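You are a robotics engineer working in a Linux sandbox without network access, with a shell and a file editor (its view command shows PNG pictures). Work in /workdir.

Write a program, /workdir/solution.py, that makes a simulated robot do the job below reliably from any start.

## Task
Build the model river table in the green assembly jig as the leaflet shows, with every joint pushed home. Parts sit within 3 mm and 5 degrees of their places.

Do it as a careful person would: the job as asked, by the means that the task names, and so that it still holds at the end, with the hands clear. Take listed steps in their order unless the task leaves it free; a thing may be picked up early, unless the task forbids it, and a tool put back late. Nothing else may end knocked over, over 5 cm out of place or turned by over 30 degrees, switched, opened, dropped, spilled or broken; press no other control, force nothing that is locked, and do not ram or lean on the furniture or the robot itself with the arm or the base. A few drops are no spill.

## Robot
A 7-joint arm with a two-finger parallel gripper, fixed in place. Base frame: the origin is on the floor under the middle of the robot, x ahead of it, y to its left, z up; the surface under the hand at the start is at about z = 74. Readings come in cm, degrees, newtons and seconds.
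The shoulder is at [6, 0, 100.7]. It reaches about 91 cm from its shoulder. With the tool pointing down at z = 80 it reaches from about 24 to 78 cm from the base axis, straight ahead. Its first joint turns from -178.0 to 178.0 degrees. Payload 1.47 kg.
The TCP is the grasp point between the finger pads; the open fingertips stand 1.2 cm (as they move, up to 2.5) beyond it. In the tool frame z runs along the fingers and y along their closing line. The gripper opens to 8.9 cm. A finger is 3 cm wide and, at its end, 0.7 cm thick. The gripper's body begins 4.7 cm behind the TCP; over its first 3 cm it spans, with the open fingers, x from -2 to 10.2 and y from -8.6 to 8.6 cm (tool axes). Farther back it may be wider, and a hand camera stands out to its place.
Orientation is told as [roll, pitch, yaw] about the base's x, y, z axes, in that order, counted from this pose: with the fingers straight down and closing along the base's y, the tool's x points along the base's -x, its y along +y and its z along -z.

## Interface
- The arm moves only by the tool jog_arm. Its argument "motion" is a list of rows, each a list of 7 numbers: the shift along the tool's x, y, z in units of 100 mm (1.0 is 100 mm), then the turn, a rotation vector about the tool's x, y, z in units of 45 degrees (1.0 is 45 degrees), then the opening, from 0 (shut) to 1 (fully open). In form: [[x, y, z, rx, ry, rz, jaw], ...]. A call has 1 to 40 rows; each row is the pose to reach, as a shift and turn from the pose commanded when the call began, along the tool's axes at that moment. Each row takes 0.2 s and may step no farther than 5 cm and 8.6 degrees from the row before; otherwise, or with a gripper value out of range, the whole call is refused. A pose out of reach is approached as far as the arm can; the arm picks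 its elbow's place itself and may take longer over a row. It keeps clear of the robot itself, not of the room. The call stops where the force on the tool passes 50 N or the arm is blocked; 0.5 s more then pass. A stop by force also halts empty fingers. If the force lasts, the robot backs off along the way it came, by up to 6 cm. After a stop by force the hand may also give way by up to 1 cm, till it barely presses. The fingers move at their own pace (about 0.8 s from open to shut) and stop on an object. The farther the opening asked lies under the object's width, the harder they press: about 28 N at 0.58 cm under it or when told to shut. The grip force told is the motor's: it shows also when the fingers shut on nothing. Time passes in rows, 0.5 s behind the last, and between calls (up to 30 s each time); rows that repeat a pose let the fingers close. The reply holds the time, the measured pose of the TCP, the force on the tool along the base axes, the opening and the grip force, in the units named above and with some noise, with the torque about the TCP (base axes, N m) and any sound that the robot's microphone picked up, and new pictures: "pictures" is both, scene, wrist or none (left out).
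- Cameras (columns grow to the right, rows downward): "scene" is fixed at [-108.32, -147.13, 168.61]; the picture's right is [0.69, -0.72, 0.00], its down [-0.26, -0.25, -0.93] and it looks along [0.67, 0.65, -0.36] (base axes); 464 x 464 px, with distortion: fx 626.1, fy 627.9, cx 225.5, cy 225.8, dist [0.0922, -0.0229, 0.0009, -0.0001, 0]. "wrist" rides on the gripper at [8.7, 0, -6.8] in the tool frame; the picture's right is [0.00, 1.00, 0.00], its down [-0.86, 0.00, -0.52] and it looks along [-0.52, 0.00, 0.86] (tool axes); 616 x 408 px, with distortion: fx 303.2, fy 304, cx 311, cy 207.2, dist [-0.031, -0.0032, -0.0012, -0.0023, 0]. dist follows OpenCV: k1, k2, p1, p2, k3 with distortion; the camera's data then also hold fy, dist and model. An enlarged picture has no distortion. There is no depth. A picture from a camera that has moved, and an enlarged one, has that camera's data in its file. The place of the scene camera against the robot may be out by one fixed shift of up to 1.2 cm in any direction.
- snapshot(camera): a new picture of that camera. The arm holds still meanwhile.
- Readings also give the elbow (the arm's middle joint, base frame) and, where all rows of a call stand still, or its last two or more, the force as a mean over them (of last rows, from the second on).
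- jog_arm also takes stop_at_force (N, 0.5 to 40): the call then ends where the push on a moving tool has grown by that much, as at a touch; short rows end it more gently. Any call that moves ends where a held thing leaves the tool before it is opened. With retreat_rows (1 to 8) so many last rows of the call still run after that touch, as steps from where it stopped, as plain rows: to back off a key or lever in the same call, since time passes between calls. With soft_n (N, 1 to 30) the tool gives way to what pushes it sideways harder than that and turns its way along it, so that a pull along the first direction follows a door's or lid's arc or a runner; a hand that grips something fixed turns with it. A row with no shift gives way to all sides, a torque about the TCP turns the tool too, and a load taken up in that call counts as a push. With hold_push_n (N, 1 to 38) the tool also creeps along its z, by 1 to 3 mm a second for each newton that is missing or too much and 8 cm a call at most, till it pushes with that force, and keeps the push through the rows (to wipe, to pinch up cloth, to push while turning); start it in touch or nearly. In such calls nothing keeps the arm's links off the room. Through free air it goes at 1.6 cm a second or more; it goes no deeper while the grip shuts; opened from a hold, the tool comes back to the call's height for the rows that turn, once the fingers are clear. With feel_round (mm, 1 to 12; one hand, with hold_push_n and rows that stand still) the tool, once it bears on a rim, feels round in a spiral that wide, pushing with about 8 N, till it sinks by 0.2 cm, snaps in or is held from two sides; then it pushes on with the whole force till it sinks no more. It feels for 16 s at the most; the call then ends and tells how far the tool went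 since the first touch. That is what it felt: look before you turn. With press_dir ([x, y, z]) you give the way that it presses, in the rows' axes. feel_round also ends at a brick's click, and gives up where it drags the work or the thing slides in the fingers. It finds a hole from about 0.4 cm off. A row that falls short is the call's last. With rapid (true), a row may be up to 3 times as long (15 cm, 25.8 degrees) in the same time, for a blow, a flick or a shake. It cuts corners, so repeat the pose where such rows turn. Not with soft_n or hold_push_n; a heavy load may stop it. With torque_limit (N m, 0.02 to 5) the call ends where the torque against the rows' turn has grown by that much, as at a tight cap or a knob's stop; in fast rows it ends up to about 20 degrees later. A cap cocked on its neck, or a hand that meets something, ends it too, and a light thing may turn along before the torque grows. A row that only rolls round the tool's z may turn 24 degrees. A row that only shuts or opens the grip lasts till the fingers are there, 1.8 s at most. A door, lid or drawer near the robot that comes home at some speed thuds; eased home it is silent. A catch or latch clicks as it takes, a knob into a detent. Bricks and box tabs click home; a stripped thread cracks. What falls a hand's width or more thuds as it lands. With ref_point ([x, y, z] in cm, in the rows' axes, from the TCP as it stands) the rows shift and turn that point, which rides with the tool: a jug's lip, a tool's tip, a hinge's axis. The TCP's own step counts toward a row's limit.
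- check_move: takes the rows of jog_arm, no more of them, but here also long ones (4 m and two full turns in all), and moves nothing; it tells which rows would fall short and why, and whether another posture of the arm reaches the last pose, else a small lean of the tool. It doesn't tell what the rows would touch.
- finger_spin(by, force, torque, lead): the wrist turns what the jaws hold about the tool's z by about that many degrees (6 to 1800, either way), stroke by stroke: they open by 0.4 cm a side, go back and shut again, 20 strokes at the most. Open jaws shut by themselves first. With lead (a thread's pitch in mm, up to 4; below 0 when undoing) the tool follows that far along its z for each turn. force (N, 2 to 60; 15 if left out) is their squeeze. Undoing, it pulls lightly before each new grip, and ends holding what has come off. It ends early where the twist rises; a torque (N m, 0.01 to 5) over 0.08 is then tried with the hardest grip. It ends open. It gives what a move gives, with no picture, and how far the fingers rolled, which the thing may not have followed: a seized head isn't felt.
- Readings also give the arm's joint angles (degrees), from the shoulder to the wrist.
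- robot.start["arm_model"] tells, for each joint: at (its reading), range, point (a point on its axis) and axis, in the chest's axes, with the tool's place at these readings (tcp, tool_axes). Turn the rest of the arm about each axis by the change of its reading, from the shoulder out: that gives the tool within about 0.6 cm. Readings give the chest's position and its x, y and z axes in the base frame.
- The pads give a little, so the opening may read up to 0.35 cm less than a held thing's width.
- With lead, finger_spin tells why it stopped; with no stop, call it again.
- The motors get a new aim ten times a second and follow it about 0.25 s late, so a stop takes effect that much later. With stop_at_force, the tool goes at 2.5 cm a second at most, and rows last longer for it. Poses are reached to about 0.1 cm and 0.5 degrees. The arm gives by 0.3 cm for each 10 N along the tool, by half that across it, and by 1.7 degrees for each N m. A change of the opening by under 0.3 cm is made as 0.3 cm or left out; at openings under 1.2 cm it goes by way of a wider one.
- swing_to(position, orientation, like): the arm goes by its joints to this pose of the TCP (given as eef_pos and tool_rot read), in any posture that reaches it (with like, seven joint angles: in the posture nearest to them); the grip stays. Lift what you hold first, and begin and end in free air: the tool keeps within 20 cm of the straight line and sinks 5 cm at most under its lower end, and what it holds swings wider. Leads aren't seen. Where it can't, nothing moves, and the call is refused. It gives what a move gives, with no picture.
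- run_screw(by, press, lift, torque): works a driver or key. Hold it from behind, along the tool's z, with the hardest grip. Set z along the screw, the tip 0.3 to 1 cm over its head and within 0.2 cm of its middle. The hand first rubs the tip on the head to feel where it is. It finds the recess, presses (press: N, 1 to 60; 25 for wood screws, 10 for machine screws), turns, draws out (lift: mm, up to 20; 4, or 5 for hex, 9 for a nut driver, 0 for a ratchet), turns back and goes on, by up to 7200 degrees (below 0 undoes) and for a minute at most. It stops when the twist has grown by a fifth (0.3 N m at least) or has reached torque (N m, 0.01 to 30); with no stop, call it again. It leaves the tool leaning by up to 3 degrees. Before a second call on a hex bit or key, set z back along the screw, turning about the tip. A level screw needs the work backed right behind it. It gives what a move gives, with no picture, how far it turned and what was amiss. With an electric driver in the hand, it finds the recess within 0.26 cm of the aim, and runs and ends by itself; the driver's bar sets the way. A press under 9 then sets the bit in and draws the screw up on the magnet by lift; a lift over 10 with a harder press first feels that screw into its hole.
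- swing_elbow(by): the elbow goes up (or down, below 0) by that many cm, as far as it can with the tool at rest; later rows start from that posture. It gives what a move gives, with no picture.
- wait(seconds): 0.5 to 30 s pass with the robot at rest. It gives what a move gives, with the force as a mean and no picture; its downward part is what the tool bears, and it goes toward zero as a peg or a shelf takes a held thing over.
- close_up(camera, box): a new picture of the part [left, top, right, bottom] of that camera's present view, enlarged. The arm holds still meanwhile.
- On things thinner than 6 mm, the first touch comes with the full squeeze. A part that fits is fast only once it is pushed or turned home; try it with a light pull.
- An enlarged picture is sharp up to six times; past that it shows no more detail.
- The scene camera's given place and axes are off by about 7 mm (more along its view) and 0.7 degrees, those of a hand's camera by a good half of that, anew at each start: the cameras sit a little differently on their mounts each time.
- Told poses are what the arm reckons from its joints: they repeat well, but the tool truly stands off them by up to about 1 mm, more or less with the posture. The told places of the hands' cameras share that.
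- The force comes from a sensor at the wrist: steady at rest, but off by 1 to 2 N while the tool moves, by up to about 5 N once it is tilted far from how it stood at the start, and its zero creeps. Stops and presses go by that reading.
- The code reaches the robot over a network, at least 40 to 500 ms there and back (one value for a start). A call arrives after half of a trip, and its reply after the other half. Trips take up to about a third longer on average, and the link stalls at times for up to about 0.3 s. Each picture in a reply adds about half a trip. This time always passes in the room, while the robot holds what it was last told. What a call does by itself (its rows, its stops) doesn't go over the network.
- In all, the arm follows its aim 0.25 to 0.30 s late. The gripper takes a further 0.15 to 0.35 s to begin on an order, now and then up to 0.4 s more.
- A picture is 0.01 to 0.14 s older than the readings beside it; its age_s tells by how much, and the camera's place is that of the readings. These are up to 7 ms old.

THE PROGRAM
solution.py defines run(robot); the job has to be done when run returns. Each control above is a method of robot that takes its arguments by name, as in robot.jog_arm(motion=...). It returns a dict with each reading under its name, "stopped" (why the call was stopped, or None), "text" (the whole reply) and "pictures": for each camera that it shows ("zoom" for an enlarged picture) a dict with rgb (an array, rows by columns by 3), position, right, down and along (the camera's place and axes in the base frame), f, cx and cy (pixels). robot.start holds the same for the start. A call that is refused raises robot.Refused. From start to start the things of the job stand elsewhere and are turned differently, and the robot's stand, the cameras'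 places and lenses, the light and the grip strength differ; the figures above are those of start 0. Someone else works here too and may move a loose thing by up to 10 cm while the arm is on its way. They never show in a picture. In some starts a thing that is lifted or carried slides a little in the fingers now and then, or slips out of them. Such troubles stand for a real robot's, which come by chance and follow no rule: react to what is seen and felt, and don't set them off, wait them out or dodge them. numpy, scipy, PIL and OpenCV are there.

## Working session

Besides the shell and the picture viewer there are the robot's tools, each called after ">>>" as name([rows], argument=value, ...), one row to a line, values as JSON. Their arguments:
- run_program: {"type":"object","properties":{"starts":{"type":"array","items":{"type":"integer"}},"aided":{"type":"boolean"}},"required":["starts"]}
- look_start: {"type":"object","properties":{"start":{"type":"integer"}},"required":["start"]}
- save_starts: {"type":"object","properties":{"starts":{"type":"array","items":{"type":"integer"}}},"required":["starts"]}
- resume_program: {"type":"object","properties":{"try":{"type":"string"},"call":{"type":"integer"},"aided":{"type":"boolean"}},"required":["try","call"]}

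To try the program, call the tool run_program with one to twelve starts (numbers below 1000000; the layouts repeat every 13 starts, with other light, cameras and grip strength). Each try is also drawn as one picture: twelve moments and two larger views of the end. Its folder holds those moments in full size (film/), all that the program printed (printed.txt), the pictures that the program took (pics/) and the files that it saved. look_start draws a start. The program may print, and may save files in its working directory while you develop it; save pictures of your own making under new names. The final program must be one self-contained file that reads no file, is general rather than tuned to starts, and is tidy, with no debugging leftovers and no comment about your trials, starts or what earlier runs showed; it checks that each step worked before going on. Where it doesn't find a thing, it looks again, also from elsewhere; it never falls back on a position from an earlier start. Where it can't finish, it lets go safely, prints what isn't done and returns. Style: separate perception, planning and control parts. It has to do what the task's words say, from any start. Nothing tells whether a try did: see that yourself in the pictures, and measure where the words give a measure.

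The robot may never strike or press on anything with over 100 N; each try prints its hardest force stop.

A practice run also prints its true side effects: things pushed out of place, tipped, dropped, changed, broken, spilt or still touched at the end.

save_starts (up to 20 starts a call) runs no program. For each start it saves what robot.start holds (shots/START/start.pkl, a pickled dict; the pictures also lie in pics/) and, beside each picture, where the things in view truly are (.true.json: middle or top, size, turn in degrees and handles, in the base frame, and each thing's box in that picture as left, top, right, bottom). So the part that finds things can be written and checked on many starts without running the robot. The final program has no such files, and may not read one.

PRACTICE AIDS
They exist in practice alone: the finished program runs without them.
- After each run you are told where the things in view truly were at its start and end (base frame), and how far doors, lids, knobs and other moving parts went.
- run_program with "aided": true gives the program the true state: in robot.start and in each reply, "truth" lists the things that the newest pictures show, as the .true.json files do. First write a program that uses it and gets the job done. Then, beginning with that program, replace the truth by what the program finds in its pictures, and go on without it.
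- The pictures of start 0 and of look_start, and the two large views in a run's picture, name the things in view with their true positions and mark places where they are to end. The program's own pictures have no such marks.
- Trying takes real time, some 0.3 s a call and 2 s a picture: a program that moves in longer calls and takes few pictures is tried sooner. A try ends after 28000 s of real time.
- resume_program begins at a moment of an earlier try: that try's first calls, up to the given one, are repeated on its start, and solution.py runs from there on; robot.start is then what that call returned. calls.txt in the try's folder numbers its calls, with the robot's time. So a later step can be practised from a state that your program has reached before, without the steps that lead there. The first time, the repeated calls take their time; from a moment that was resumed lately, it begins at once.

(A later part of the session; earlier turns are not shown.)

```bash
cd /workdir; cat src/30_locate.py src/40_kinematics.py
```

```text
# Leeways: how far a pose may be off along and about x, y and z; for a held part in the tool's axes.
ON_BENCH = (1.0, 1.0, 0.08, 0.1, 0.1, 6.0)
IN_SLOT = (0.5, 0.5, 0.05, 2.0, 2.0, 3.0)
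IN_PLACE = (0.15, 0.15, 0.15, 1.5, 1.5, 1.5)
ASKEW = (0.5, 0.5, 0.5, 5.0, 5.0, 4.0)
FIRM_IN_HAND = (0.06, 0.06, 0.04, 0.3, 0.2, 1.0)
SUNK_IN_HAND = (0.06, 0.06, 0.6, 0.3, 0.2, 1.0)
LOOSE_IN_HAND = (0.5, 0.1, 0.5, 0.5, 5.0, 1.5)
ANYHOW = (0.7, 0.7, 0.7, 12.0, 12.0, 12.0)


@dataclass(eq=False)
class Thing:
    kind: Kind
    pose: np.ndarray
    step: "Step" = None         # once it is fitted: its step of the leaflet,
    seat: np.ndarray = None     # and the pose that the leaflet gives it
    lost: bool = False          # it has left the pose and has to be looked for

    @property
    def boxes(self):
        return self.kind.shape.boxes.at(self.pose)

    @property
    def middle(self):
        return carry(self.pose, self.kind.shape.centre)


def occluding(others, thing):
    """The shapes and poses of those near enough to hide some of the thing."""
    return [(other.kind.shape, other.pose) for other in others if other is not thing and other.boxes.gap_to(thing.boxes, 12) < 12]


def refit(thing, shots, others, leeway, reach, about=None, guess=None):
    """Fits a thing first in the wide pictures, then in the enlarged ones."""
    shape, occluders, guess = thing.kind.shape, occluding(others, thing), thing.pose if guess is None else guess
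    wide, enlarged = ([shot for shot in shots if shot.enlarged is which] for which in (False, True))
    rough = fit_pose(shape, guess, wide, leeway, reach, occluders, about)
    fine = fit_pose(shape, guess, enlarged, leeway, 0.2, occluders, about, rough.pose)
    return fine if fine.seen > 0.3 * rough.seen else rough


def clearly_better(fit, other):
    return other.support < 0.8 * fit.support or other.weakest < 0.65 * fit.weakest or (fit.sound and not other.sound)


def fit_held(thing, tool, shots, others):
    """A held part's pose: where it was in the fingers, unless the pictures show that it has sunk or swung."""
    about = invert(thing.pose) @ tool
    best = refit(thing, shots, others, FIRM_IN_HAND, 0.2, about)
    for leeway, reach in ((SUNK_IN_HAND, 0.8), (LOOSE_IN_HAND, 0.6)):
        fit = refit(thing, shots, others, leeway, reach, about)
        best = fit if clearly_better(fit, best) else best
    if best.support < 0.55 or not best.sound:
        guesses = [tool @ shift(z=sunk) @ turn(y=swung) @ invert(about) for sunk in (0, 0.7, 1.4) for swung in (0, -5, 5, -11, 11, -20, 20)]
        fit = max((refit(thing, shots, others, LOOSE_IN_HAND, 0.6, about, guess) for guess in guesses), key=lambda fit: fit.support)
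        best = fit if clearly_better(fit, best) else best
    return best


def fit_in_place(thing, shots, others):
    """A fitted part's pose: where it was left, unless the pictures show it higher up or askew."""
    best = refit(thing, shots, others, IN_PLACE, 0.5)
    guesses = [shift(z=height) @ thing.seat for height in np.arange(0, thing.step.entry + 0.5, 0.6)]
    if best.support > 0.75:
        return best
    fit = max((refit(thing, shots, others, ASKEW, 0.7, guess=guess) for guess in guesses), key=lambda fit: fit.support)
    return fit if clearly_better(fit, best) else best


def on_bench(kind, attitude, point):
    """The pose in which a thing has this attitude and rests on the bench with its middle over the point."""
    corners, middle = carry(attitude, kind.shape.vertices), carry(attitude, kind.shape.centre)
    return shift(*(point[:2] - middle[:2]), BENCH - corners[:, 2].min()) @ attitude


def squared(kind, pose, distance, angle):
    """The pose flat on the bench that lies within this distance and angle of the given one, or None."""
    axis = np.abs(pose[2, :3]).argmax()
    up = pose[:3, axis] * np.sign(pose[2, axis])
    tilt, middle = np.degrees(np.arccos(min(1.0, up[2]))), carry(pose, kind.shape.centre)
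    flat = on_bench(kind, turn(*unit(np.cross(up, (0, 0, 1))) * tilt) @ pose, middle)
    return flat if tilt < angle and abs(carry(flat, kind.shape.centre)[2] - middle[2]) < distance else None


def fit_flat(thing, pose, shots, others, reach):
    """Fits a thing that rests on the bench, on the same face as in the pose."""
    return refit(thing, shots, others, ON_BENCH, reach, invert(pose) @ shift(*carry(pose, thing.kind.shape.centre)), pose)


def fit_loose(thing, shots, others):
    """A loose thing's pose, near the one it was last seen in."""
    flat = squared(thing.kind, thing.pose, 0.45, 2.5)
    if flat is not None:
        best = fit_flat(thing, flat, shots, others, 0.9)
    else:
        best = refit(thing, shots, others, IN_SLOT if thing.kind in (LEG, WEDGE) and thing.pose[2, 2] > 0.99 else IN_PLACE, 0.9)
    if best.sound and best.support > 0.7:
        return best
    fit = refit(thing, shots, others, ASKEW, 0.9)
    return fit if clearly_better(fit, best) else best


def alike(kind, first, second, distance, angle):
    middle = shift(*kind.shape.centre)
    return any(np.less(difference(first @ middle, second @ turn(z=half) @ middle), (distance, angle)).all() for half in (0, 180)[:1 + kind.symmetric])


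def fit_anyhow(thing, places, shots, others):
    """Fits of a part from each of the different likely places, as they are and laid flat; the best first."""
    kind, flats, askew = thing.kind, [], []
    for score, pose in places:
        if score > 0.7 * places[0][0]:
            for guesses, guess in ((flats, squared(kind, pose, 1.0, 40)), (askew, pose)):
                if guess is not None and not any(alike(kind, guess, other, 1.0, 18) for other in guesses):
                    guesses.append(guess)
    fits = [fit_flat(Thing(kind, guess), guess, shots, others, 0.9) for guess in flats[:8]]
    fits += [refit(Thing(kind, guess), shots, others, ANYHOW, 0.9) for guess in askew[:20]]
    return sorted((fit for fit in fits if carry(fit.pose, kind.shape.vertices)[:, 2].min() > BENCH - 0.3), key=lambda fit: -fit.support)


def identify(plan, wanted, known, leeway=ON_BENCH):
    """Finds up to the wanted number of each kind on the bench, apart from the known things."""
    candidates = []
    for kind, count in wanted.items():
        rest = shift(z=BENCH - kind.shape.vertices[:, 2].min())
        for score, pose in plan.matches(kind, rest, 3 * count + 6 * (kind.material == "cherry")):
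            if not overlaps(Thing(kind, pose), known):
                fit = fit_pose(kind.shape, pose, nearest_shots(plan.shots, pose[:3, 3], 2), leeway, 0.9)
                candidates.append((score * fit.support, Thing(kind, fit.pose)))
    found = []
    for merit, thing in sorted(candidates, key=lambda candidate: -candidate[0]):
        missing = wanted[thing.kind] - sum(other.kind is thing.kind for other in found)
        if merit > 0.22 and missing and not overlaps(thing, found):
            found.append(thing)
    return found


def overlaps(thing, others):
    return any(thing.boxes.gap_to(other.boxes) < -0.7 for other in others)


def find_leaflet(plan, jig):
    """The leaflet stands behind the jig; its lower edge is where white paper meets the bench."""
    layer = plan.layer("paper", BENCH)
    half, best = int(26 / plan.CELL), (0.0, None)
    behind = carry(invert(jig), np.dstack([plan.grid, np.zeros(layer.shape)]))
    allowed = (behind[..., 1] > 6) & (behind[..., 1] < 35) & (np.abs(behind[..., 0]) < 30)
    for angle in heading(jig[:3, 0]) + np.arange(-30, 31, 2):
        def patch(*corners):
            mask = plan.outline([carry(turn(z=angle), box_corners(*corners))], half)
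            return mask / mask.sum()
        kernel = (patch((-21, 0, 0), (21, 1.5, 0)) - 0.8 * patch((-21, -2, 0), (21, -0.3, 0))
                  - 0.1 * (patch((-24, 0, 0), (-21.5, 1.5, 0)) + patch((21.5, 0, 0), (24, 1.5, 0))))
        score = cv2.filter2D(layer, -1, kernel) * allowed
        cell = np.unravel_index(score.argmax(), score.shape)
        if score[cell] > best[0]:
            best = (score[cell], shift(*plan.grid[cell], BENCH) @ turn(z=angle))
    return [Thing(LEAFLET, best[1])] if best[0] > 0.2 else []


def find_clutter(plan, things):
    """Small boxes over whatever is neither bare bench nor one of the things."""
    grid = plan.grid[::4, ::4]
    points = np.c_[grid.reshape(-1, 2), np.full(grid[..., 0].size, BENCH)]
    known = Boxes.joined(thing.boxes for thing in things).grown(1.0)
    bare, looks = np.zeros(len(points)), np.zeros(len(points))
    for shot in plan.shots:
        seen = shot.sees(points)
        seen[seen] = ~known.hide(shot.eye, points[seen])
        bare[seen] += sample(likeness(shot, "bench", plan.tint), shot.project(points[seen])[0])
        looks[seen] += 1
    odd = ndimage.binary_opening((bare < 0.3 * looks).reshape(grid.shape[:2]), np.ones((2, 2)))
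    return Boxes.spanning([[point - (0.6, 0.6, 0), point + (0.6, 0.6, 2)] for point in points[odd.ravel()]])


HOLDER_SLOTS = [(LEG, -7.5, 90), (LEG, -2.5, 90), (WEDGE, 2.8, 0), (WEDGE, 7.2, 0)]


def holder_contents(shots, holder, tint):
    """The legs and wedges that stand in the slotted block; the red wedges tell its two ends apart."""
    def redness(pose):
        tops = carry(pose, [(x, 0, z) for kind, x, _ in HOLDER_SLOTS if kind is WEDGE for z in (3.0, 4.0, 5.0)])
        return sum(sample(likeness(shot, "padauk", tint), shot.project(tops)[0][None]).sum()
                   for shot in nearest_shots(shots, holder.middle, 3))
    holder.pose = max(holder.pose, holder.pose @ turn(z=180), key=redness)
    return [Thing(kind, holder.pose @ shift(x, 0, 0.8) @ turn(z=angle)) for kind, x, angle in HOLDER_SLOTS]


def screw_cross(shot, expected, tint):
    """The pixel at the middle of the cross in the screw head near the expected point, or None."""
    pixel, depth = shot.project(expected)
    radius = 0.35 * shot.focal[0] / depth
    colours = shot.colours()
    metal = ndimage.binary_fill_holes(colours[..., 0] - tint[0] > -0.05)
    labels, _ = ndimage.label(ndimage.binary_opening(metal, iterations=max(1, int(0.15 * radius))))
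    areas = np.bincount(labels.ravel()) / (np.pi * radius ** 2)
    heads = [labels == label for label in np.nonzero((areas > 0.4) & (areas < 1.8))[0] if label]
    heads = [head for head in heads if np.linalg.norm(ndimage.center_of_mass(head)[::-1] - pixel) < 4 * radius]
    if len(heads) != 1:
        return None
    brush = cv2.getStructuringElement(cv2.MORPH_ELLIPSE, (int(0.6 * radius) | 1,) * 2)
    grooves = cv2.morphologyEx(colours[..., 2], cv2.MORPH_BLACKHAT, brush)
    grooves *= ndimage.binary_erosion(heads[0], iterations=max(1, int(0.15 * radius)))
    if grooves.max() < 0.3:
        return None
    return np.array(ndimage.center_of_mass(np.clip((grooves / grooves.max() - 0.3) / 0.3, 0, 1))[::-1])


def calibrate(views, jig):
    """The error of the camera's mount and the jig's pose; each view is a list of (shot, screw, pixel) sightings.

    The told pose of each view is allowed a small error of its own.
    """
    def misses(unknowns):
        mount_error, screws = pose_of(unknowns[0]), carry(jig @ pose_of(unknowns[1]), JIG_SCREWS)
        errors = []
        for view, slip in zip(views, unknowns[2:]):
            for shot, screw, pixel in view:
                local = carry(invert(shot.tool @ pose_of(slip) @ CAMERA_MOUNT @ mount_error), screws[screw])
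                errors.append(local[:2] - local[2] * (pixel - shot.middle) / shot.focal)
        return np.array(errors)
    leeway = np.array([(0.4,) * 6, (2, 2, 0.15, 0.1, 0.1, 5)] + [(0.025, 0.025, 0.025, 0.03, 0.03, 0.03)] * len(views))
    scaled = np.zeros(leeway.size)
    for scale in (20, 3):
        scaled = least_squares(lambda x: np.r_[misses(x.reshape(-1, 6) * leeway).ravel() / 0.007, x], scaled, loss="cauchy", f_scale=scale).x
    unknowns = scaled.reshape(-1, 6) * leeway
    log("slips", unknowns[2:].std(0) * 10)
    return pose_of(unknowns[0]), jig @ pose_of(unknowns[1]), np.linalg.norm(misses(unknowns), axis=1)


# ======================================================================================
# Planning
# ======================================================================================

class Kinematics:
    """The arm's joints, with the elbow kept straight above the line to the hand."""
    STRAIGHTEST_ELBOW = 36

    def __init__(self, start):
        model = start["arm_model"]
        chest = make_pose(start["chest position"], np.transpose(start["chest axes"]))
        self.reference, self.limits = np.array(model["at"]), np.array(model["range"])
        self.points, self.axes = carry(chest, model["point"]), unit(np.array(model["axis"]) @ chest[:3, :3].T)
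        self.tool = chest @ make_pose(model["tcp"], np.transpose(model["tool_axes"]))
        self.shoulder = self.points[1]
        self.wrist = carry(invert(self.tool), self.points[5])
        self.stretch = np.linalg.norm(np.diff(self.points[[1, 3, 5]], axis=0), axis=1).sum()

    def forward(self, joints):
        """The tool's pose, and a point on and the direction of each joint's axis."""
        rotation, offset, points, axes = np.eye(3), np.zeros(3), [], []
        for point, axis, angle in zip(self.points, self.axes, np.radians(joints - self.reference)):
            points.append(rotation @ point + offset)
            axes.append(rotation @ axis)
            rotation = rotation @ cv2.Rodrigues(axis * angle)[0]
            offset = points[-1] - rotation @ point
        return make_pose(offset, rotation) @ self.tool, np.array(points), np.array(axes)

    def polar(self, pose):
        """Distance from and direction about the shoulder's upright axis."""
        out = pose[:2, 3] - self.shoulder[:2]
        return np.linalg.norm(out), heading(out)

    def posture(self, pose):
        """Joint angles that reach the pose with room to spare at each joint, or None."""
        if np.linalg.norm(carry(pose, (0, 0, self.wrist[2])) - self.shoulder) > self.stretch + np.linalg.norm(self.wrist[:2]):
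            return None
        azimuth = self.polar(pose)[1]
        joints = np.array([azimuth, 10, 0, 100, 0, 70, wrap(azimuth + 90 - heading(-pose[:3, 1]))])
        for _ in range(40):
            reached, points, axes = self.forward(joints)
            error = np.r_[(pose[:3, 3] - reached[:3, 3]) / 30, cv2.Rodrigues(pose[:3, :3] @ reached[:3, :3].T)[0].ravel()]
            if np.linalg.norm(error) < 5e-4:
                joints[6] = wrap(joints[6])
                spare = np.array([5, 5, 5, 5, 5, 5, 15])
                inside = (joints > self.limits[:, 0] + spare) & (joints < self.limits[:, 1] - spare)
                return joints if inside.all() and joints[3] > self.STRAIGHTEST_ELBOW else None
            jacobian = np.r_[np.cross(axes, reached[:3, 3] - points).T / 30, axes.T]
            jacobian[:, 2] = 0
            step = jacobian.T @ np.linalg.solve(jacobian @ jacobian.T + 1e-4 * np.eye(6), error)
            joints = joints + np.degrees(step) * min(1, 0.4 / np.abs(step).max())
        return None

    def forearm(self, joints):
        _, points, axes = self.forward(joints)
        elbow, wrist = points[3], points[5]
        along = unit(wrist - elbow)
        side = unit(np.cross(along, np.cross(axes[3], along)))
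        return Boxes((elbow + wrist) / 2, np.c_[along, side, np.cross(along, side)],
                     (np.linalg.norm(wrist - elbow) / 2 + 5, 6.5, 6))
```

```bash
cd /workdir; cat src/45_plan.py
```

```text
@dataclass(frozen=True, eq=False)
class Step:
    """One part's place in the jig's frame: x to the right, y away from the robot."""
    kind: Kind
    seat: np.ndarray
    support: Kind               # what it is joined to
    joints: list                # where, in its own frame
    pads: list                  # points of its top on which it can be pressed home
    entry: float                # the height over its seat at which it meets its support
    overtravel: float = 0.2     # how far it is sent past its seat, to push it home
    push: float = 8.0           # with this force at the most
    spread: float = 0.0         # how far outward it is drawn once it is down, to leave the wedges something to pull in


def leaflet_steps():
    def pair(kind, seat, *rest, **more):
        return [Step(kind, turn(z=half) @ seat, *rest, **more) for half in (0, 180)]

    def across(height):
        return shift(TRESTLE, 0, height) @ turn(z=90)

    def ends(x, z=0.0, y=0.0):
        return [(-x, y, z), (x, y, z)]
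    return (pair(FOOT, across(0.0), JIG, ends(6), ends(3.2, 2.6), 0.6)
            + [Step(RAIL, shift(z=0.5), FOOT, ends(TRESTLE, 0.7), ends(TRESTLE, 2.05), 2.1)]
            + pair(LEG, across(1.25), FOOT, ends(2.1, 1.35), ends(2.1, 11.38), 1.35, spread=0.22)
            + [Step(STRETCHER, shift(z=5.55), LEG, ends(TRESTLE), ends(5.5, 2.2), 7.05)]
            + pair(WEDGE, shift(10.6, 0, 4.75) @ turn(y=3.4), STRETCHER, ends(0.5), [(0, 0, 5.2)], 3.0, overtravel=-0.15, push=4.0)
            + pair(BEARER, across(11.1), LEG, ends(2.1), ends(2.1, 1.6), 1.5, spread=0.06)
            + pair(WALNUT, shift(0, DOWEL, 12.7), BEARER, ends(TRESTLE), ends(TRESTLE, 1.6, -2.4), 1.6, overtravel=0.05, push=4.0)
            + [Step(RIVER, shift(z=12.7), WALNUT, ends(10, y=2.5) + ends(10, y=-2.5), ends(TRESTLE, 1.6), 1.6, overtravel=0.0)])


class World:
    """What is known of the things on the bench."""
    lean = 0.0                  # of the trestle about the jig's x; one walnut half alone tips it in its feet

    def __init__(self):
        self.steps = leaflet_steps()
        self.things = []
        self.jig = None
        self.room = Boxes.spanning([[(-200, -200, 0), (200, 200, BENCH)]])
        self.clutter = Boxes.spanning([])
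        self.area = None        # the outline within which the bench is known to be

    def parts(self):
        return [thing for thing in self.things if any(step.kind is thing.kind for step in self.steps)]

    def loose(self, kind):
        return [thing for thing in self.things if thing.kind is kind and thing.seat is None]

    def fitted(self, *kinds):
        """The fitted parts, or those of these kinds, in the leaflet's order."""
        return [thing for step in self.steps for thing in self.things if thing.step is step and thing.kind in (kinds or [thing.kind])]

    def open_steps(self):
        return [step for step in self.steps if all(thing.step is not step for thing in self.things)]

    def others(self, *left_out):
        return [thing for thing in self.things if thing not in left_out and not thing.lost]

    def obstacles(self, *left_out):
        return Boxes.joined([self.room] + [thing.boxes.grown(0.5 * (thing.kind is LEAFLET)) for thing in self.others(*left_out)])

    def without(self, things):
        world = copy.copy(self)
        world.things = [thing for thing in self.things if thing not in things]
        return world

    def last_step(self, kind):
        return [step for step in self.open_steps() if step.kind is kind][-1]

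    def before_fitting(self, thing):
        """The world as it will be if this part is the last of its kind to be fitted."""
        world, steps = self.without([]), self.open_steps()
        for step in steps[:steps.index(self.last_step(thing.kind))]:
            part, seat = next(other for other in world.loose(step.kind) if other is not thing), self.seats(step)[0]
            world.things[world.things.index(part)] = Thing(step.kind, seat, step, seat)
        return world

    def put(self, thing, pose):
        """A lost thing has been found; what stood in the slotted block has gone along with it."""
        if thing.kind is HOLDER:
            pose = min(pose, pose @ turn(z=180), key=lambda end: difference(thing.pose, end)[1])
            for part in self.loose(LEG) + self.loose(WEDGE):
                if part.boxes.gap_to(thing.boxes) < -0.5:
                    part.pose, part.lost = pose @ invert(thing.pose) @ part.pose, False
        thing.pose, thing.lost = pose, False

    def loosen(self, thing):
        """A fitted part has left its seat: it is loose again, and so are the parts that went on after it."""
        fitted = self.fitted()
        for other in fitted[fitted.index(thing):]:
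            if other is thing or other.kind is not thing.kind:
                other.step = other.seat = None

    def find_seated(self):
        """A loose part that already sits in the seat of a step that is due, with that step and seat."""
        steps = self.open_steps()
        for step in (step for step in steps if step.kind is steps[0].kind):
            for thing, seat in itertools.product(self.loose(step.kind), self.seats(step)):
                if is_home(Thing(thing.kind, thing.pose, step, seat)):
                    return thing, step, seat
        return None

    def set_bounds(self):
        """The bench is there between the things; behind the last of them may be a wall."""
        corners = np.concatenate([thing.boxes.corners() for thing in self.others()])
        self.area = ConvexHull(corners[:, :2]).equations
        back = carry(invert(self.jig.pose), corners)[:, 1].max() + 2
        self.room = Boxes.joined([self.room, Boxes.spanning([[(-200, back, -1), (200, back + 50, 150)]]).at(self.jig.pose)])

    def on_bench(self, points):
        return (points[..., :2] @ self.area[:, :2].T + self.area[:, 2] < 0).all(-1)

    def frame(self, step):
        """The jig's frame, tipped with the trestle if the step's part goes along with that."""
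        pivot = shift(0, -np.sign(self.lean), 1)
        return self.jig.pose @ pivot @ turn(x=0 if step.kind in (FOOT, RAIL) else self.lean) @ invert(pivot)

    def set_lean(self, lean):
        frames = [(thing, self.frame(thing.step)) for thing in self.fitted()]
        self.lean = lean
        for thing, before in frames:
            change = self.frame(thing.step) @ invert(before)
            thing.pose, thing.seat = change @ thing.pose, change @ thing.seat

    def seats(self, step):
        """The poses in which the step's part sits right."""
        return [self.frame(step) @ step.seat @ turn(z=half) for half in (0, 180)[:1 + step.kind.symmetric]]

    def displaced(self, kind, points):
        """Where these points of the drawing are, on the nearest fitted things of that kind."""
        fitted = [thing for thing in self.things if thing.kind is kind and thing.seat is not None]
        nearest = [min(fitted, key=lambda thing: np.linalg.norm(thing.middle - point)) for point in points]
        return np.array([carry(thing.pose @ invert(thing.seat), point) for thing, point in zip(nearest, points)])

    def outward(self, step):
        """The direction from the jig's middle to the end at which the step's part goes."""
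        return self.jig.pose[:3, 0] * np.sign(step.seat[0, 3])

    def target(self, step, seat, height=0.0):
        """The pose this high over the seat, shifted and turned on the level to suit where the supports are."""
        lift = shift(*self.frame(step)[:3, 2] * height)
        drawn = carry(lift @ self.frame(step) @ step.seat, step.joints)
        actual = self.displaced(step.support, drawn)
        if step.kind is WEDGE:
            actual += np.outer((self.displaced(LEG, drawn) - actual) @ self.outward(step), self.outward(step))
        a, b = (points[:, :2] - points[:, :2].mean(0) for points in (drawn, actual))
        angle = heading([(a * b).sum(), (a[:, 0] * b[:, 1] - a[:, 1] * b[:, 0]).sum()])
        return shift(*actual.mean(0)[:2]) @ turn(z=angle) @ shift(*-drawn.mean(0)[:2]) @ lift @ seat

    def way_in(self, step, seat, lowest):
        """The part's poses from over its joint down to the height `lowest`."""
        return [self.target(step, seat, height) for height in (step.entry + 1.0, step.entry + 0.35, lowest)]


def misfit(thing):
    """How far a fitted part is from its seat: at its middle, in height at its worst joint, and in angle."""
    joints = carry(thing.pose, thing.step.joints) - carry(thing.seat, thing.step.joints)
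    return (np.linalg.norm(thing.middle - carry(thing.seat, thing.kind.shape.centre)), joints[:, 2].max(),
            difference(thing.seat, thing.pose)[1])


def is_home(thing):
    distance, height, angle = misfit(thing)
    return distance < 0.35 + 0.15 * (thing.kind is WEDGE) and height < 0.25 and angle < 5


def shows_home(fit, thing):
    return fit.sound and is_home(Thing(thing.kind, fit.pose, thing.step, thing.seat))


def stands_proud(thing):
    """Whether a fitted part is in its joint, but not all the way down."""
    _, height, angle = misfit(thing)
    return 0.15 < height < thing.step.entry - 0.2 and angle < 12


def is_missing(fit):
    """Whether the pictures had a good view of a part's place and did not show it there."""
    return fit.seen > 8 and fit.support < 0.35


class Grip(NamedTuple):
    cost: float
    tool: np.ndarray                    # the tool's pose in the part's frame
    width: float
    settling: np.ndarray = np.eye(4)    # how the part moves, in its own frame, as the fingers shut


def pinch(x, y, tip, width, yaw, lean=0.0):
    """The tool's pose with the fingers about (x, y), their lowest corner at the height `tip`."""
    raised = tip + 1.55 * abs(np.sin(np.radians(lean)))
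    return shift(x, y, raised) @ turn(z=yaw) @ turn(y=lean) @ FINGERS_DOWN @ shift(z=-fingertip(width))


def walnut_span(x):
    """The middle and the width of a walnut half between the fingers at x."""
    width = 2.2 + DOWEL - 0.05 - RIVER_BANK(x + np.linspace(-1.5, 1.5, 7)).min()
    return 2.2 - width / 2, width


def grips(kind):
    """The ways to hold a part for fitting it, the best first. At yaw 0 the camera is towards -x."""
    found = []

    def add(places, tips, width, yaws, leans=(0,), y=0.0, cost=0):
        for (i, x), (j, tip), yaw, lean in itertools.product(enumerate(places), enumerate(tips), yaws, leans):
            along = x * np.sign(np.cos(np.radians(yaw))) if kind.symmetric else x
            found.append(Grip(cost + i + j + abs(lean) / 5, pinch(along, y, tip, width, yaw, lean), width))
    if kind is FOOT:
        add((0, -2, 2), (0.7, 1.1), 2.6, (0, 180))
    elif kind is RAIL:
        add((-3.5, -2, 0, 2, 3.5), (0.5, 1.05), 1.6, (0, 180))
    elif kind is LEG:
        add((0,), (9.98,), 5.6, (90, 270), (0, -8, 8, -14, 14))
    elif kind is STRETCHER:
        add((-2.5, 0, 2.5), (0.6, 1.05), 2.4, (0, 180))
    elif kind is WEDGE:
        add((-1.05, 1.05), (3.6,), 0.7, (0, 180), (0, -8, 8, -15, 15))
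    elif kind is BEARER:
        add((0, -2, 2), (0.25, 0.6, 1.03), 2.6, (0, 180))
    elif kind is WALNUT:
        for x, cost in ((2.8, 0), (-6.0, 2)):
            middle, width = walnut_span(x)
            add((x,), (0.25, 0.6, 1.03), width, (180, 0), y=middle, cost=cost)
    elif kind is RIVER:
        add((0,), (0.7, 1.03), 4.26, (11, 191))
    return sorted(found, key=lambda grip: grip.cost)


def release_height(step, tool, width):
    """How far over its seat a part has to be let go, because the fingers can't follow it."""
    return 1.75 - (tool[2, 3] - fingertip(width)) if step.kind is RIVER else 0.0


class Handle(NamedTuple):
    """A place between two opposite faces of a part; the frame's y runs across them."""
    frame: np.ndarray
    width: float
    height: float


def handles(kind):
    def bar(places, width, height):
        return [Handle(shift(x, 0, height / 2), width, height) for x in places]
    if kind is FOOT:
        return bar((0, -2.2, 2.2), 2.6, 2.6) + bar((-4.4, 4.4), 2.6, 2.2)
    if kind is RAIL:
        return bar((0, -3.5, 3.5, -6.5, 6.5), 1.6, 2.05)
    if kind is STRETCHER:
        return bar((0, -3.5, 3.5, -7, 7), 2.4, 2.2)
    if kind is BEARER:
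        return bar((0, -2.5, 2.5, -5, 5), 2.6, 1.6)
    if kind is WALNUT:
        return [Handle(shift(x, walnut_span(x)[0], 0.8), walnut_span(x)[1], 1.6) for x in (2.8, -6, 6)]
    if kind is RIVER:
        return [Handle(shift(z=0.8) @ turn(z=11), 4.26, 1.6)]
    return []


def clasps(thing):
    """Ways to take a part only to move it, however askew the hand has to come; the least askew first."""
    middle = thing.middle
    found = [grip for grip in grips(thing.kind) if (thing.pose @ grip.tool)[2, 2] < -0.9 and not handles(thing.kind)]
    for handle in handles(thing.kind):
        frame = thing.pose @ handle.frame
        across = frame[:3, 1]
        if abs(across[2]) > 0.6:
            continue
        level = turn(z=heading(across) - 90) @ turn(x=np.degrees(np.arcsin(across[2])))
        top = frame[2, 3] + abs(frame[2, 2]) * handle.height / 2 + abs(frame[2, 0]) * 0.8
        lever = np.linalg.norm((frame[:3, 3] - middle)[:2])
        for half, skew, roll, lean in itertools.product((0, 180), (0, -12, 12, -24, 24, -36, 36), (0, -8, 8, -16, 16),
                                                        (0, -12, 12, -22, 22, -32, 32, -42, 42)):
            attitude = turn(z=skew) @ level @ turn(z=half) @ turn(x=roll) @ turn(y=lean)
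            corners = carry(attitude, [[(x, y * handle.width / 2, 0) for x in (-1.55, 1.55)] for y in (-1, 1)])
            contact = carry(attitude, (np.clip(lean / 20, -1, 1), 0, 0))
            squared = shift(*frame[:3, 3]) @ turn(z=skew) @ shift(*-frame[:3, 3]) @ thing.pose
            for rank, depth in enumerate((1.9, 1.3, 1.0, 0.75)):
                tip = np.r_[(frame[:3, 3] - contact)[:2], top - depth - corners[..., 2].min(1).max()]
                tool = shift(*tip) @ attitude @ FINGERS_DOWN @ shift(z=-fingertip(handle.width))
                cost = abs(lean) / 15 + abs(skew) / 10 + abs(roll) / 5 + lever / 3 + rank
                found.append(Grip(cost, invert(thing.pose) @ tool, handle.width, invert(thing.pose) @ squared))
    return sorted(found, key=lambda grip: grip.cost)


def view_pose(point, distance, yaw, pitch):
    """The tool's pose from which the camera has the point a little above the picture's middle."""
    attitude = turn(z=yaw) @ turn(y=pitch) @ FINGERS_DOWN
    seen = carry(attitude @ CAMERA_MOUNT, distance * unit(np.array([0, -0.08, 1])))
    return shift(*(point - seen)) @ attitude


def backed(tool, distance):
    return tool @ shift(z=-distance)


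class Planner:
    """Checks poses and ways for reach and for room."""
    LOW_THINGS = Boxes.spanning([[(-200, -200, 0), (200, 200, BENCH + 2.5)]])

    def __init__(self, kinematics, world):
        self.kinematics, self.world = kinematics, world

    def room(self, tool, gap, obstacles, load=None, joints=None):
        """The least gap between the obstacles and the arm with its load; below 0 if out of reach."""
        joints = self.kinematics.posture(tool) if joints is None else joints
        if joints is None:
            return -10.0
        carried = Boxes.joined([hand_boxes(gap)] + ([load] if load else []))
        return Boxes.joined([carried.at(tool), self.kinematics.forearm(joints)]).gap_to(obstacles)

    def opening(self, tool, width, obstacles, slacks, margin=0.08):
        """The widest opening with which the hand can come down to the pose, or leave it; or None."""
        if self.room(tool, width, obstacles) < margin:
            return None
        for slack in slacks:
            gap = min(FULL_GAP, width + 2 * slack)
            if all(self.room(backed(tool, back), gap, obstacles) > margin for back in (0, 2, 4)):
                return gap
        return None

    def raised(self, tool, height, inward=0.0):
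        """The pose at that height, drawn towards the shoulder as far as asked or as the reach needs."""
        radius, azimuth = self.kinematics.polar(tool)
        for pull in np.r_[inward + np.array([0, 1, 2, 4, 7, 11, 16]), -2, -4]:
            pose = turn(z=azimuth) @ shift(x=-min(pull, max(radius - 28, 0))) @ turn(z=-azimuth) @ tool
            pose[2, 3] = max(height, tool[2, 3])
            joints = self.kinematics.posture(pose)
            if joints is not None:
                return pose, joints
        return None

    def route(self, start, goal, gap, obstacles, load=None, step=3.0):
        """Poses up from the start and across as low as there is room for, and poses down to the goal."""
        def clear(poses, margin):
            return all(self.room(pose, gap, obstacles, load) >= margin for pose in poses)
        margins = [min(0.5, self.room(pose, gap, obstacles, load) - 0.1) for pose in (start, goal)]
        lowest, underneath = min(start[2, 3], goal[2, 3]), Boxes.joined([obstacles, self.LOW_THINGS])
        for rise, inward in itertools.product((0, 2, 4, 7, 10, 14, 19, 25, 32, 40), (0, 8, 18)):
            first, second = (self.raised(pose, lowest + rise, inward) for pose in (start, goal))
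            if first is None or second is None:
                continue
            across = self.sweep(first[1], second[1], step)
            if (all(self.room(pose, gap, underneath, load, joints) >= 1.5 for pose, joints in across[::-1])
                    and clear(between(start, first[0], 1.0), margins[0]) and clear(between(goal, second[0], 1.0), margins[1])):
                return (between(start, first[0], step) + [pose for pose, _ in across[1:-1]] + [second[0]],
                        between(second[0], goal, step))
        return None

    def sweep(self, first, second, step):
        """Poses and joints on the even way between two postures, no step longer than asked."""
        count = int(np.abs(second - first).max() / 7) + 2
        while True:
            postures = np.linspace(first, second, count)
            poses = [self.kinematics.forward(joints)[0] for joints in postures]
            longest = np.max([np.divide(difference(a, b), (step, 7.5)) for a, b in zip(poses, poses[1:])])
            if longest <= 1:
                return list(zip(poses, postures))
            count = int(count * longest) + 1

    def viewpoint(self, point, distance, pitch, facing):
        """A view pose with room, looking as nearly as can be along the heading `facing`; or None."""
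        obstacles = self.world.obstacles()
        for farther, offset in itertools.product((1, 1.3), (0, 20, -20, 45, -45, 70, -70)):
            pose = view_pose(point, distance * farther, facing + offset, pitch)
            if self.room(pose, FULL_GAP, obstacles) > 1.5:
                return pose
        return None

    def best_views(self, thing, count):
        """View poses from different sides, from which most of a part's edges can be seen."""
        shape, obstacles, views = thing.kind.shape, self.world.obstacles(), []
        points, occluders = carry(thing.pose, shape.points[::3]), [(shape, thing.pose)] + occluding(self.world.others(), thing)
        for facing, pitch in itertools.product(range(0, 360, 20), (5, -12, -27, -42)):
            poses = (view_pose(thing.middle, distance + 0.4 * shape.size.max(), facing, pitch) for distance in (15, 21))
            pose = next((pose for pose in poses if self.room(pose, FULL_GAP, obstacles) > 1.5), None)
            if pose is not None:
                views.append((in_sight((pose @ CAMERA_MOUNT)[:3, 3], points, occluders).sum(), facing, pose))
        chosen = {}
        for _, facing, pose in sorted(views, key=lambda view: -view[0]):
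            if len(chosen) < count and all(abs(wrap(facing - other)) > 55 for other in chosen):
                chosen[facing] = pose
        return list(chosen.values())

    def choose_grip(self, thing, step, pose=None):
        """A grip, its opening, and the seat, that leave room both where the part lies and where it goes."""
        obstacles, pose = self.world.obstacles(thing), thing.pose if pose is None else pose
        for grip in grips(thing.kind):
            tool = pose @ grip.tool
            opening = tool[2, 2] < -0.6 and self.opening(tool, grip.width, obstacles, (0.8, 0.5, 0.25))
            seats = [seat for seat in self.world.seats(step) if opening and self.can_fit(step, seat, grip.tool, grip.width, obstacles)]
            if seats:
                return grip, opening, min(seats, key=lambda seat: abs(self.kinematics.posture(seat @ grip.tool)[6]))
        return None

    def can_fit(self, step, seat, tool, width, obstacles, margin=0.08):
        """Whether a part can be taken to its seat and let go, with the tool at this pose in the part's frame."""
        last = shift(z=release_height(step, tool, width)) @ seat @ tool
        return (self.opening(last, width, obstacles, (0.3,), margin) is not None
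                and self.room(shift(z=step.entry + 2) @ seat @ tool, width, obstacles) > margin)

    def choose_clasp(self, thing):
        """A grip and its opening by which a part can be moved."""
        obstacles = self.world.obstacles(thing)
        neighbours = Boxes.joined(other.boxes for other in self.world.others(thing))
        for grip in clasps(thing):
            tool = thing.pose @ grip.tool
            if finger_boxes(grip.width).at(tool).corners()[:, 2].min() < BENCH + 0.15:
                continue
            if self.room(tool, grip.width, obstacles) < 0.2:
                continue
            if thing.kind.shape.boxes.at(thing.pose @ grip.settling).gap_to(neighbours) < min(0.3, thing.boxes.gap_to(neighbours) - 0.01):
                continue
            free = [gap for gap in np.arange(grip.width, FULL_GAP, 0.2) if hand_boxes(gap).at(tool).gap_to(thing.boxes) > 0.05]
            opening = free and self.opening(tool, free[0], obstacles, (0.6, 0.3))
            if opening and self.room(backed(tool, 6), opening, obstacles) > 0.3:
                return grip, opening
        return None

    def can_take(self, thing):
        return bool(self.choose_grip(thing, self.world.last_step(thing.kind)) or self.choose_clasp(thing))

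    def within(self, world):
        return Planner(self.kinematics, world)

    def hemmed_in(self):
        """A part beside the jig that can be moved now, but could not be taken once the table has grown."""
        world = self.world
        for thing in world.parts():
            if thing.seat is None and thing.boxes.gap_to(world.jig.boxes, 20) < 20:
                if not self.within(world.before_fitting(thing)).can_take(thing) and self.choose_clasp(thing):
                    return thing
        return None

    def in_the_way(self, thing):
        """A loose part that can be moved and that, alone or with others nearer, keeps the hand from this one."""
        near = sorted((other for other in self.world.parts() if other.seat is None and other is not thing),
                      key=lambda other: other.boxes.gap_to(thing.boxes, 30))[:5]
        for count in range(1, len(near) + 1):
            if self.within(self.world.without(near[:count])).can_take(thing):
                return next((other for other in near[:count][::-1] if self.choose_clasp(other)), None)
        return None

    def choose_spot(self, thing, hold, width, away_from=()):
        """A free place for the held part, where it can be taken for its step."""
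        lying = resting(thing.pose)
        world, obstacles, shoulder = self.world, self.world.obstacles(thing), self.kinematics.shoulder[:2]
        later, step = self.within(world.before_fitting(thing)), world.last_step(thing.kind)
        around = Boxes.joined([world.clutter] + [other.boxes for other in world.others(thing)]
                              + [other.boxes.grown(20) for other in away_from])
        grid = np.array(list(itertools.product(np.arange(-65, 66, 2.5), repeat=2))) + shoulder
        radii = np.linalg.norm(grid - shoulder, axis=1)
        grid = grid[world.on_bench(grid) & (radii > 30) & (radii < 64)]
        middle = carry(lying, thing.kind.shape.centre)[:2]
        grid = grid[np.argsort(np.linalg.norm(grid - middle, axis=1))]
        margins = [margin for margin in (10, 6) if thing.kind is LEG] + [3.0, 1.5]
        for margin, point, angle in itertools.product(margins, grid, (0, 30, -30, 60, -60, 90, -90, 135, -135, 180)):
            pose = shift(*point) @ turn(z=angle) @ shift(*-middle) @ lying
            boxes = thing.kind.shape.boxes.at(pose)
            if (world.on_bench(boxes.corners()).all() and boxes.gap_to(around, margin) >= margin
                    and self.opening(pose @ invert(hold), width, obstacles, (0.8,))
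                    and later.choose_grip(thing, step, pose)):
                return pose
        return None

    def choose_press(self, thing, point):
        """The pose in which the shut fingers touch a fitted part at this point of its top; or None."""
        obstacles, base = self.world.obstacles(thing), heading(thing.pose[:3, 0])
        for offset, lean, yaw in itertools.product((0, -0.6, 0.6, -1.2, 1.2, -1.7, 1.7), (0, -6, 6), (0, 180, 90, 270)):
            tool = shift(*point) @ turn(z=base + yaw) @ pinch(offset, 0, 0, 0, 0, lean)
            if all(self.room(shift(z=height) @ tool, 0, obstacles) > 0.03 for height in (0.1, 1.5, 3, 5)):
                return tool
        return None


def resting(pose):
    """The pose of a part that stands upright on the bench, at the place and heading of the given one."""
    return shift(*pose[:2, 3], BENCH) @ turn(z=heading(pose[:3, 0]))
```

```bash
cd /workdir; cat src/60_arm.py src/65_eye.py src/70_hand.py
```

```text
# ======================================================================================
# Control
# ======================================================================================

class Arm:
    """Sends moves to the robot and keeps track of the commanded pose, `aim`."""

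    def __init__(self, robot):
        self.robot = robot
        self.kinematics = Kinematics(robot.start)
        self.reading = robot.start
        self.aim = self.pose
        self.opening = min(FULL_GAP, self.gap)

    @property
    def pose(self):
        rotation = Rotation.from_euler("xyz", self.reading["tool_rot"], degrees=True).as_matrix()
        return make_pose(self.reading["eef_pos"], rotation) @ FINGERS_DOWN

    @property
    def gap(self):
        return self.reading["finger_gap"]

    def call(self, control, **arguments):
        try:
            return control(**arguments)
        except self.robot.Refused as refusal:
            raise Trouble(f"the robot refused a call: {refusal}") from refusal

    def send(self, poses, **options):
        """One call, with a row for each pose. Tells whether it ran to its end."""
        back = invert(self.aim)
        rows = [np.r_[twist_of(back @ pose) / [10, 10, 10, 45, 45, 45], self.opening / FULL_GAP].tolist() for pose in poses]
        self.reading = self.call(self.robot.jog_arm, motion=rows, **{"pictures": "none", **options})
        distance, angle = difference(self.pose, poses[-1])
        ended = not self.reading["stopped"] and distance < 1.5 and angle < 4
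        self.aim = poses[-1] if ended else self.nearest_on([self.aim] + poses)
        ended or log("stopped:", self.reading["stopped"], distance, angle, self.reading["contact_force"], self.gap)
        return ended

    def nearest_on(self, poses):
        """A stopped call leaves the aim on the rows' line, as far along as the tool got."""
        line, reached = [pose for a, b in zip(poses, poses[1:]) for pose in [a] + between(a, b, 0.05, 0.5)], self.pose
        nearest = min(line, key=lambda pose: np.dot(difference(pose, reached), (1, 0.1)))
        return nearest if np.dot(difference(nearest, reached), (1, 0.1)) < 0.5 else reached

    def follow(self, poses, **options):
        """Goes through the poses, in as many calls as that takes."""
        batch = []
        for pose in poses:
            if len(batch) == 40 or (batch and difference(self.aim, pose)[1] > 150):
                if not self.send(batch, **options):
                    return False
                batch = []
            batch.append(pose)
        return self.send(batch, **options)

    def rest(self, rows=2, **options):
        return self.send([self.aim] * rows, **options)

    def set_opening(self, gap):
        if gap != self.opening:
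            self.opening = gap
            self.rest(1)
            self.rest(2)

    def swing(self, goal):
        """Goes by the joints, into the posture with the elbow above the line to the hand."""
        joints = self.kinematics.posture(goal)
        if joints is None:
            return False
        angles = Rotation.from_matrix((goal @ FINGERS_DOWN)[:3, :3]).as_euler("xyz", degrees=True)
        self.reading = self.call(self.robot.swing_to, position=goal[:3, 3].tolist(), orientation=angles.tolist(), like=joints.tolist())
        self.aim = self.pose if self.reading["stopped"] else goal
        return not self.reading["stopped"]

    def raise_elbow(self, allowed):
        """Rows let the elbow stray aside; beyond the allowed angle it is brought back. Tells whether nothing stopped that."""
        joints = self.kinematics.posture(self.aim)
        if joints is None or np.abs(wrap(joints - self.reading["joint angles"])).max() < allowed:
            return True
        np.abs(wrap(joints - self.reading["joint angles"])).max() > 40 and log("swing by", joints - self.reading["joint angles"])
        try:
            return self.swing(self.aim)
        except Trouble:
            return True


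class Eye:
    """Takes pictures with the hand camera and measures things in them."""

    def __init__(self, arm):
        self.arm = arm
        self.mount_error = np.eye(4)
        self.tint = bench_tint(self.shot(arm.robot.start["pictures"]["wrist"]))

    def shot(self, picture, enlarged=False):
        return Shot(picture, self.mount_error, self.arm.gap, enlarged)

    def look(self):
        self.arm.rest(3, pictures="wrist")
        return self.shot(self.arm.reading["pictures"]["wrist"])

    def enlarge(self, wide, pixel, factor):
        size = np.array(wide.rgb.shape[1::-1], float)
        corner = np.clip(pixel - size / factor / 2, 0, size - size / factor)
        reply = self.arm.call(self.arm.robot.close_up, camera="wrist", box=np.r_[corner, corner + size / factor].tolist())
        return self.shot(reply["pictures"]["zoom"], enlarged=True)

    def details(self, wide, points, most):
        """Enlarged pictures that between them show most of the points."""
        pixels, depth = wide.project(points)
        factor = np.clip(np.median(depth) / wide.focal[0] / 0.018, 2, 6)
        half = np.array(wide.rgb.shape[1::-1]) / factor / 2 * 0.92
        shots, left = [], pixels
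        while len(shots) < most and len(left) > 0.08 * len(pixels):
            middles = np.concatenate([left[::5] + half * offset for offset in ((0, 0), (0, 0.8), (0, -0.8), (0.8, 0), (-0.8, 0))])
            inside = (np.abs(left - middles[:, None]) < half).all(2)
            chosen = inside[inside.sum(1).argmax()]
            shots.append(self.enlarge(wide, (left[chosen].min(0) + left[chosen].max(0)) / 2, factor))
            left = left[~chosen]
        return shots

    def photograph(self, things, others, most=3, wide=None):
        """The present view, and enlarged pictures of what it shows of the things."""
        wide = wide or self.look()
        points = np.concatenate([carry(thing.pose, thing.kind.shape.points[visible_edges(thing.kind.shape, thing.pose, wide, occluding(others, thing))])
                                 for thing in things])
        return [wide] + (self.details(wide, points, most) if len(points) >= 8 else [])


class Hand:
    """Moves the hand, and the part in it, among the things on the bench."""
    STRETCH = 13                # rows of a long way after which the elbow and the hold are checked
    NUDGES = ((0, 0), (0, 0), (0.1, 0), (-0.1, 0), (0, 0.1), (0, -0.1), (0.17, 0.12), (-0.17, -0.12), (0.17, -0.12), (-0.17, 0.12))

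    def __init__(self, arm, eye, planner):
        self.arm, self.eye, self.planner, self.world = arm, eye, planner, planner.world
        self.held = None        # the part in the fingers,
        self.hold = None        # its pose in the tool's frame,
        self.width = 0.0        # its width between them,
        self.origin = None      # and the pose that it was taken from

    def move(self, poses, **options):
        """Tells whether the move ran to its end."""
        ended = self.arm.follow(poses, **options)
        self.check_hold(ended)
        return ended

    def line(self, goal, step, **options):
        return self.move(between(self.arm.aim, goal, step), **options)

    def check_hold(self, ended=True):
        if self.held is None:
            return
        if not ended:
            self.arm.rest(3)
        self.held.pose = self.arm.pose @ self.hold
        if self.arm.gap < 0.5 * self.width:
            thing, self.held = self.held, None
            thing.lost = True
            raise Trouble(f"the {thing.kind.name} slipped out of the fingers")

    def travel(self, goal):
        gap, load = (self.width, self.held.kind.shape.boxes.at(self.hold)) if self.held else (self.arm.opening, None)
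        route = self.planner.route(self.arm.aim, goal, gap, self.world.obstacles(self.held), load)
        if route is None:
            raise Trouble("there is no clear way")
        across, down = route
        for first in range(0, len(across), self.STRETCH):
            ended = self.move(across[first:first + self.STRETCH]) and self.arm.raise_elbow(15 if across[first + self.STRETCH:] else 2)
            self.check_hold(ended)
            if not ended:
                raise Trouble("a move was stopped on the way")
        if not self.move(down):
            raise Trouble("a move was stopped on the way down")

    def withdraw(self, distance=4.0):
        """Backs out along the fingers, or else straight up, as far as there is room."""
        start, obstacles = self.arm.aim, self.world.obstacles(self.held)
        ways = [between(start, goal, 1.0) for goal in (backed(start, distance), shift(z=distance) @ start, backed(start, distance / 2))]
        self.move(max(ways, key=lambda way: min(0.08, *(self.planner.room(pose, self.arm.gap, obstacles) for pose in way))))

    def spread(self):
        """Opens the empty fingers fully, so that they hide little; first it makes room for that."""
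        for _ in range(3):
            if self.arm.opening == FULL_GAP or self.planner.room(self.arm.aim, FULL_GAP, self.world.obstacles()) > 0.3:
                break
            self.withdraw(3.0)
        self.arm.set_opening(FULL_GAP)

    def take(self, thing, grip, opening):
        """Takes a part and lifts it a little."""
        arm, goal, name = self.arm, thing.pose @ grip.tool, thing.kind.name
        arm.set_opening(opening)
        self.travel(backed(goal, 4))
        arrived = self.line(goal, 0.5, stop_at_force=8)
        fit = refit(thing, [self.eye.look()], self.world.others(thing), IN_PLACE, 0.4)
        log("at grip", name, grip.cost, opening, arrived, twist_of(invert(goal) @ arm.pose), fit.support, fit.weakest, twist_of(invert(thing.pose) @ fit.pose))
        if arrived and fit.sound:
            arm.set_opening(0)
            log("shut", arm.gap, grip.width, arm.reading["gripper_force"], arm.reading["contact_force"])
            if -0.45 < arm.gap - grip.width < opening - grip.width - 0.2:
                self.held, self.width, self.origin = thing, arm.gap, thing.pose
                self.hold = invert(arm.pose) @ thing.pose @ grip.settling
                self.line(shift(z=2.0) @ arm.aim, 0.5)
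                if self.measure_hold():
                    return
                self.line(goal, 0.3, stop_at_force=4)
                self.held = None
            arm.set_opening(opening)
        self.withdraw()
        thing.lost = True
        raise Trouble(f"the {name} is not where it was")

    def measure_hold(self):
        """Finds how the part sits in the fingers; tells whether the pictures showed it."""
        thing, wide = self.held, self.eye.look()
        self.check_hold()
        thing.pose, others = wide.tool @ self.hold, self.world.others(thing)
        shots = self.eye.photograph([thing], others, wide=wide)
        fit = fit_held(thing, wide.tool, shots, others)
        keep("hold", thing, self.world, shots, fit)
        log("hold", twist_of(invert(wide.tool) @ fit.pose @ invert(self.hold)), fit.support, fit.weakest)
        if fit.sound:
            thing.pose, self.hold = fit.pose, invert(wide.tool) @ fit.pose
        return fit.sound

    def lower(self, poses, force, step=0.15):
        """Takes the held part through the poses, till it meets something."""
        tools = [self.arm.aim] + [pose @ invert(self.hold) for pose in poses]
        return self.move([tool for a, b in zip(tools, tools[1:]) for tool in between(a, b, step, 0.5)], stop_at_force=force)

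    def release(self):
        thing, obstacles = self.held, self.world.obstacles(self.held)
        self.held = None
        self.arm.set_opening(self.planner.opening(self.arm.aim, self.width, obstacles, (0.9, 0.6, 0.45)) or self.width + 0.6)
        self.withdraw()
        return thing

    def confirm_hold(self, step, seat):
        if not (self.measure_hold() and self.planner.can_fit(step, seat, invert(self.hold), self.width, self.world.obstacles(self.held), -0.1)):
            raise Trouble(f"the {step.kind.name} has shifted in the fingers")

    def insert(self, step, seat):
        """Takes the held part to its joint, puts it in and lets it go."""
        self.travel(self.world.target(step, seat, step.entry + 2.0) @ invert(self.hold))
        if not (self.start_wedge if step.kind is WEDGE else self.sink)(step, seat):
            raise Trouble(f"the {step.kind.name} does not go into its joint")
        self.held.step, self.held.seat = step, seat
        if step.spread:
            self.lower([shift(*self.world.outward(step) * step.spread) @ seat], 4, 0.1)
            self.arm.rest(3)
            log("spread", twist_of(invert(self.world.jig.pose) @ self.arm.pose @ self.hold), self.arm.reading["contact_force"])
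            self.held.pose = shift(*self.world.outward(step) * min(step.spread, 0.08)) @ seat
        if self.world.lean and len(self.world.fitted(WALNUT)) == 2:
            self.world.set_lean(0.0)
            self.lower([self.held.seat], 6, 0.1)
        self.release()

    def sink(self, step, seat):
        """Lowers the held part into its joint; where it meets the rim, it tries again a little aside."""
        world = self.world
        for nudge in self.NUDGES:
            self.confirm_hold(step, seat)
            lowest = release_height(step, invert(self.hold), self.width)
            aside = shift(*world.jig.pose[:3, :2] @ nudge)
            way = [aside @ pose for pose in world.way_in(step, seat, lowest - step.overtravel)]
            self.lower(way[:1], 5, 0.5)
            self.arm.rest(2)
            log("hover", nudge, twist_of(invert(way[0]) @ self.arm.pose @ self.hold))
            self.lower(way[1:], 4)
            height = self.height_over(seat) - lowest
            log("down", height, twist_of(invert(way[-1]) @ self.held.pose), self.arm.reading["contact_force"])
            if height > 0.15 and self.measure_hold():
                height = self.height_over(seat) - lowest
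            if 0.15 < height < min(0.9, step.entry - 0.3):
                self.lower([shift(z=-height - step.overtravel) @ self.held.pose], step.push, 0.1)
                height = self.height_over(seat) - lowest
                log("pushed", height, twist_of(invert(way[-1]) @ self.held.pose), self.arm.reading["contact_force"])
            if height < min(0.9, step.entry - 0.3):
                self.held.pose = shift(z=-lowest) @ self.held.pose
                return True
            self.lower([pose for pose in way[::-1] if pose[2, 3] > self.held.pose[2, 3] + 0.2] + [shift(z=0.7) @ way[0]], 15, 0.4)
        return False

    def start_wedge(self, step, seat):
        """Lowers a wedge along the leg's face till its tip is just past the floor of the leg's notch.

        Deeper down the stiff fingers would force the joint open; so it is let go there and pressed afterwards.
        """
        world, outward, sideways = self.world, 0.01, [0, 0, 0.05, -0.05, 0.1, -0.1, 0.15, -0.15]
        while sideways and outward < 0.25:
            self.confirm_hold(step, seat)
            aside = world.outward(step) * outward + world.jig.pose[:3, 1] * sideways[0]
            over = shift(*aside) @ shift(z=step.entry + 0.5) @ world.target(step, seat)
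            self.lower([over], 5, 0.5)
            self.trim(over)
            start = self.arm.aim
            log("wedge over", outward, sideways[0], twist_of(invert(world.jig.pose) @ self.arm.pose @ self.hold), self.arm.reading["contact_force"])
            ended = self.line(shift(z=0.5 - self.height_over(seat)) @ start, 0.15, stop_at_force=3)
            self.arm.rest(3)
            log("wedge down", ended, twist_of(invert(world.jig.pose) @ self.arm.pose @ self.hold), self.arm.reading["contact_force"])
            if ended:
                return True
            if self.height_over(seat) < 1.5:
                outward += 0.05
            else:
                sideways.pop(0)
            self.line(shift(z=1.0) @ start, 0.4)
        return False

    def trim(self, pose):
        """Brings the held part's lower end exactly to where this pose has it.

        The arm stops only on a grid of poses; leaning the part a little shifts that grid against its end.
        """
        trials = []
        for direction in (None, 0, 180, 90, 270, 45, 225, 135, 315, 22, 202, 112, 292):
            lean = np.eye(4) if direction is None else turn(*0.5 * turn(z=direction)[:3, 0])
            self.move([pose @ lean @ invert(self.hold)] * 3)
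            trials.append((np.linalg.norm(self.held.pose[:2, 3] - pose[:2, 3]), self.arm.pose))
            if trials[-1][0] < 0.025:
                break
        log("trim", np.array([trial[0] for trial in trials]))
        self.move([min(trials, key=lambda trial: trial[0])[1]] * 3)

    def height_over(self, seat):
        return self.held.middle[2] - carry(seat, self.held.kind.shape.centre)[2]

    def set_down(self, pose):
        self.travel(shift(z=2.0) @ pose @ invert(self.hold))
        self.measure_hold()
        self.lower([shift(z=1.5) @ pose], 5, 0.5)
        self.lower([shift(z=-0.2) @ pose], 4)
        self.held.pose = pose
        self.release()

    def press(self, thing):
        """Presses a fitted part home with the shut fingers, where it stands highest."""
        tops, homes = (carry(pose, thing.step.pads) for pose in (thing.pose, thing.seat))
        for pad in np.argsort(homes[:, 2] - tops[:, 2]):
            height, tool = tops[pad, 2] - homes[pad, 2], self.planner.choose_press(thing, tops[pad])
            if height > 0.12 and tool is not None:
                self.arm.set_opening(0)
                self.travel(shift(z=1.5) @ tool)
                self.line(shift(z=-height - thing.step.overtravel - 0.1) @ tool, 0.1, stop_at_force=thing.step.push)
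                log("pressed", height, self.arm.pose[2, 3] - tool[2, 3], self.arm.reading["contact_force"])
                self.line(shift(z=3) @ tool, 0.5)
```

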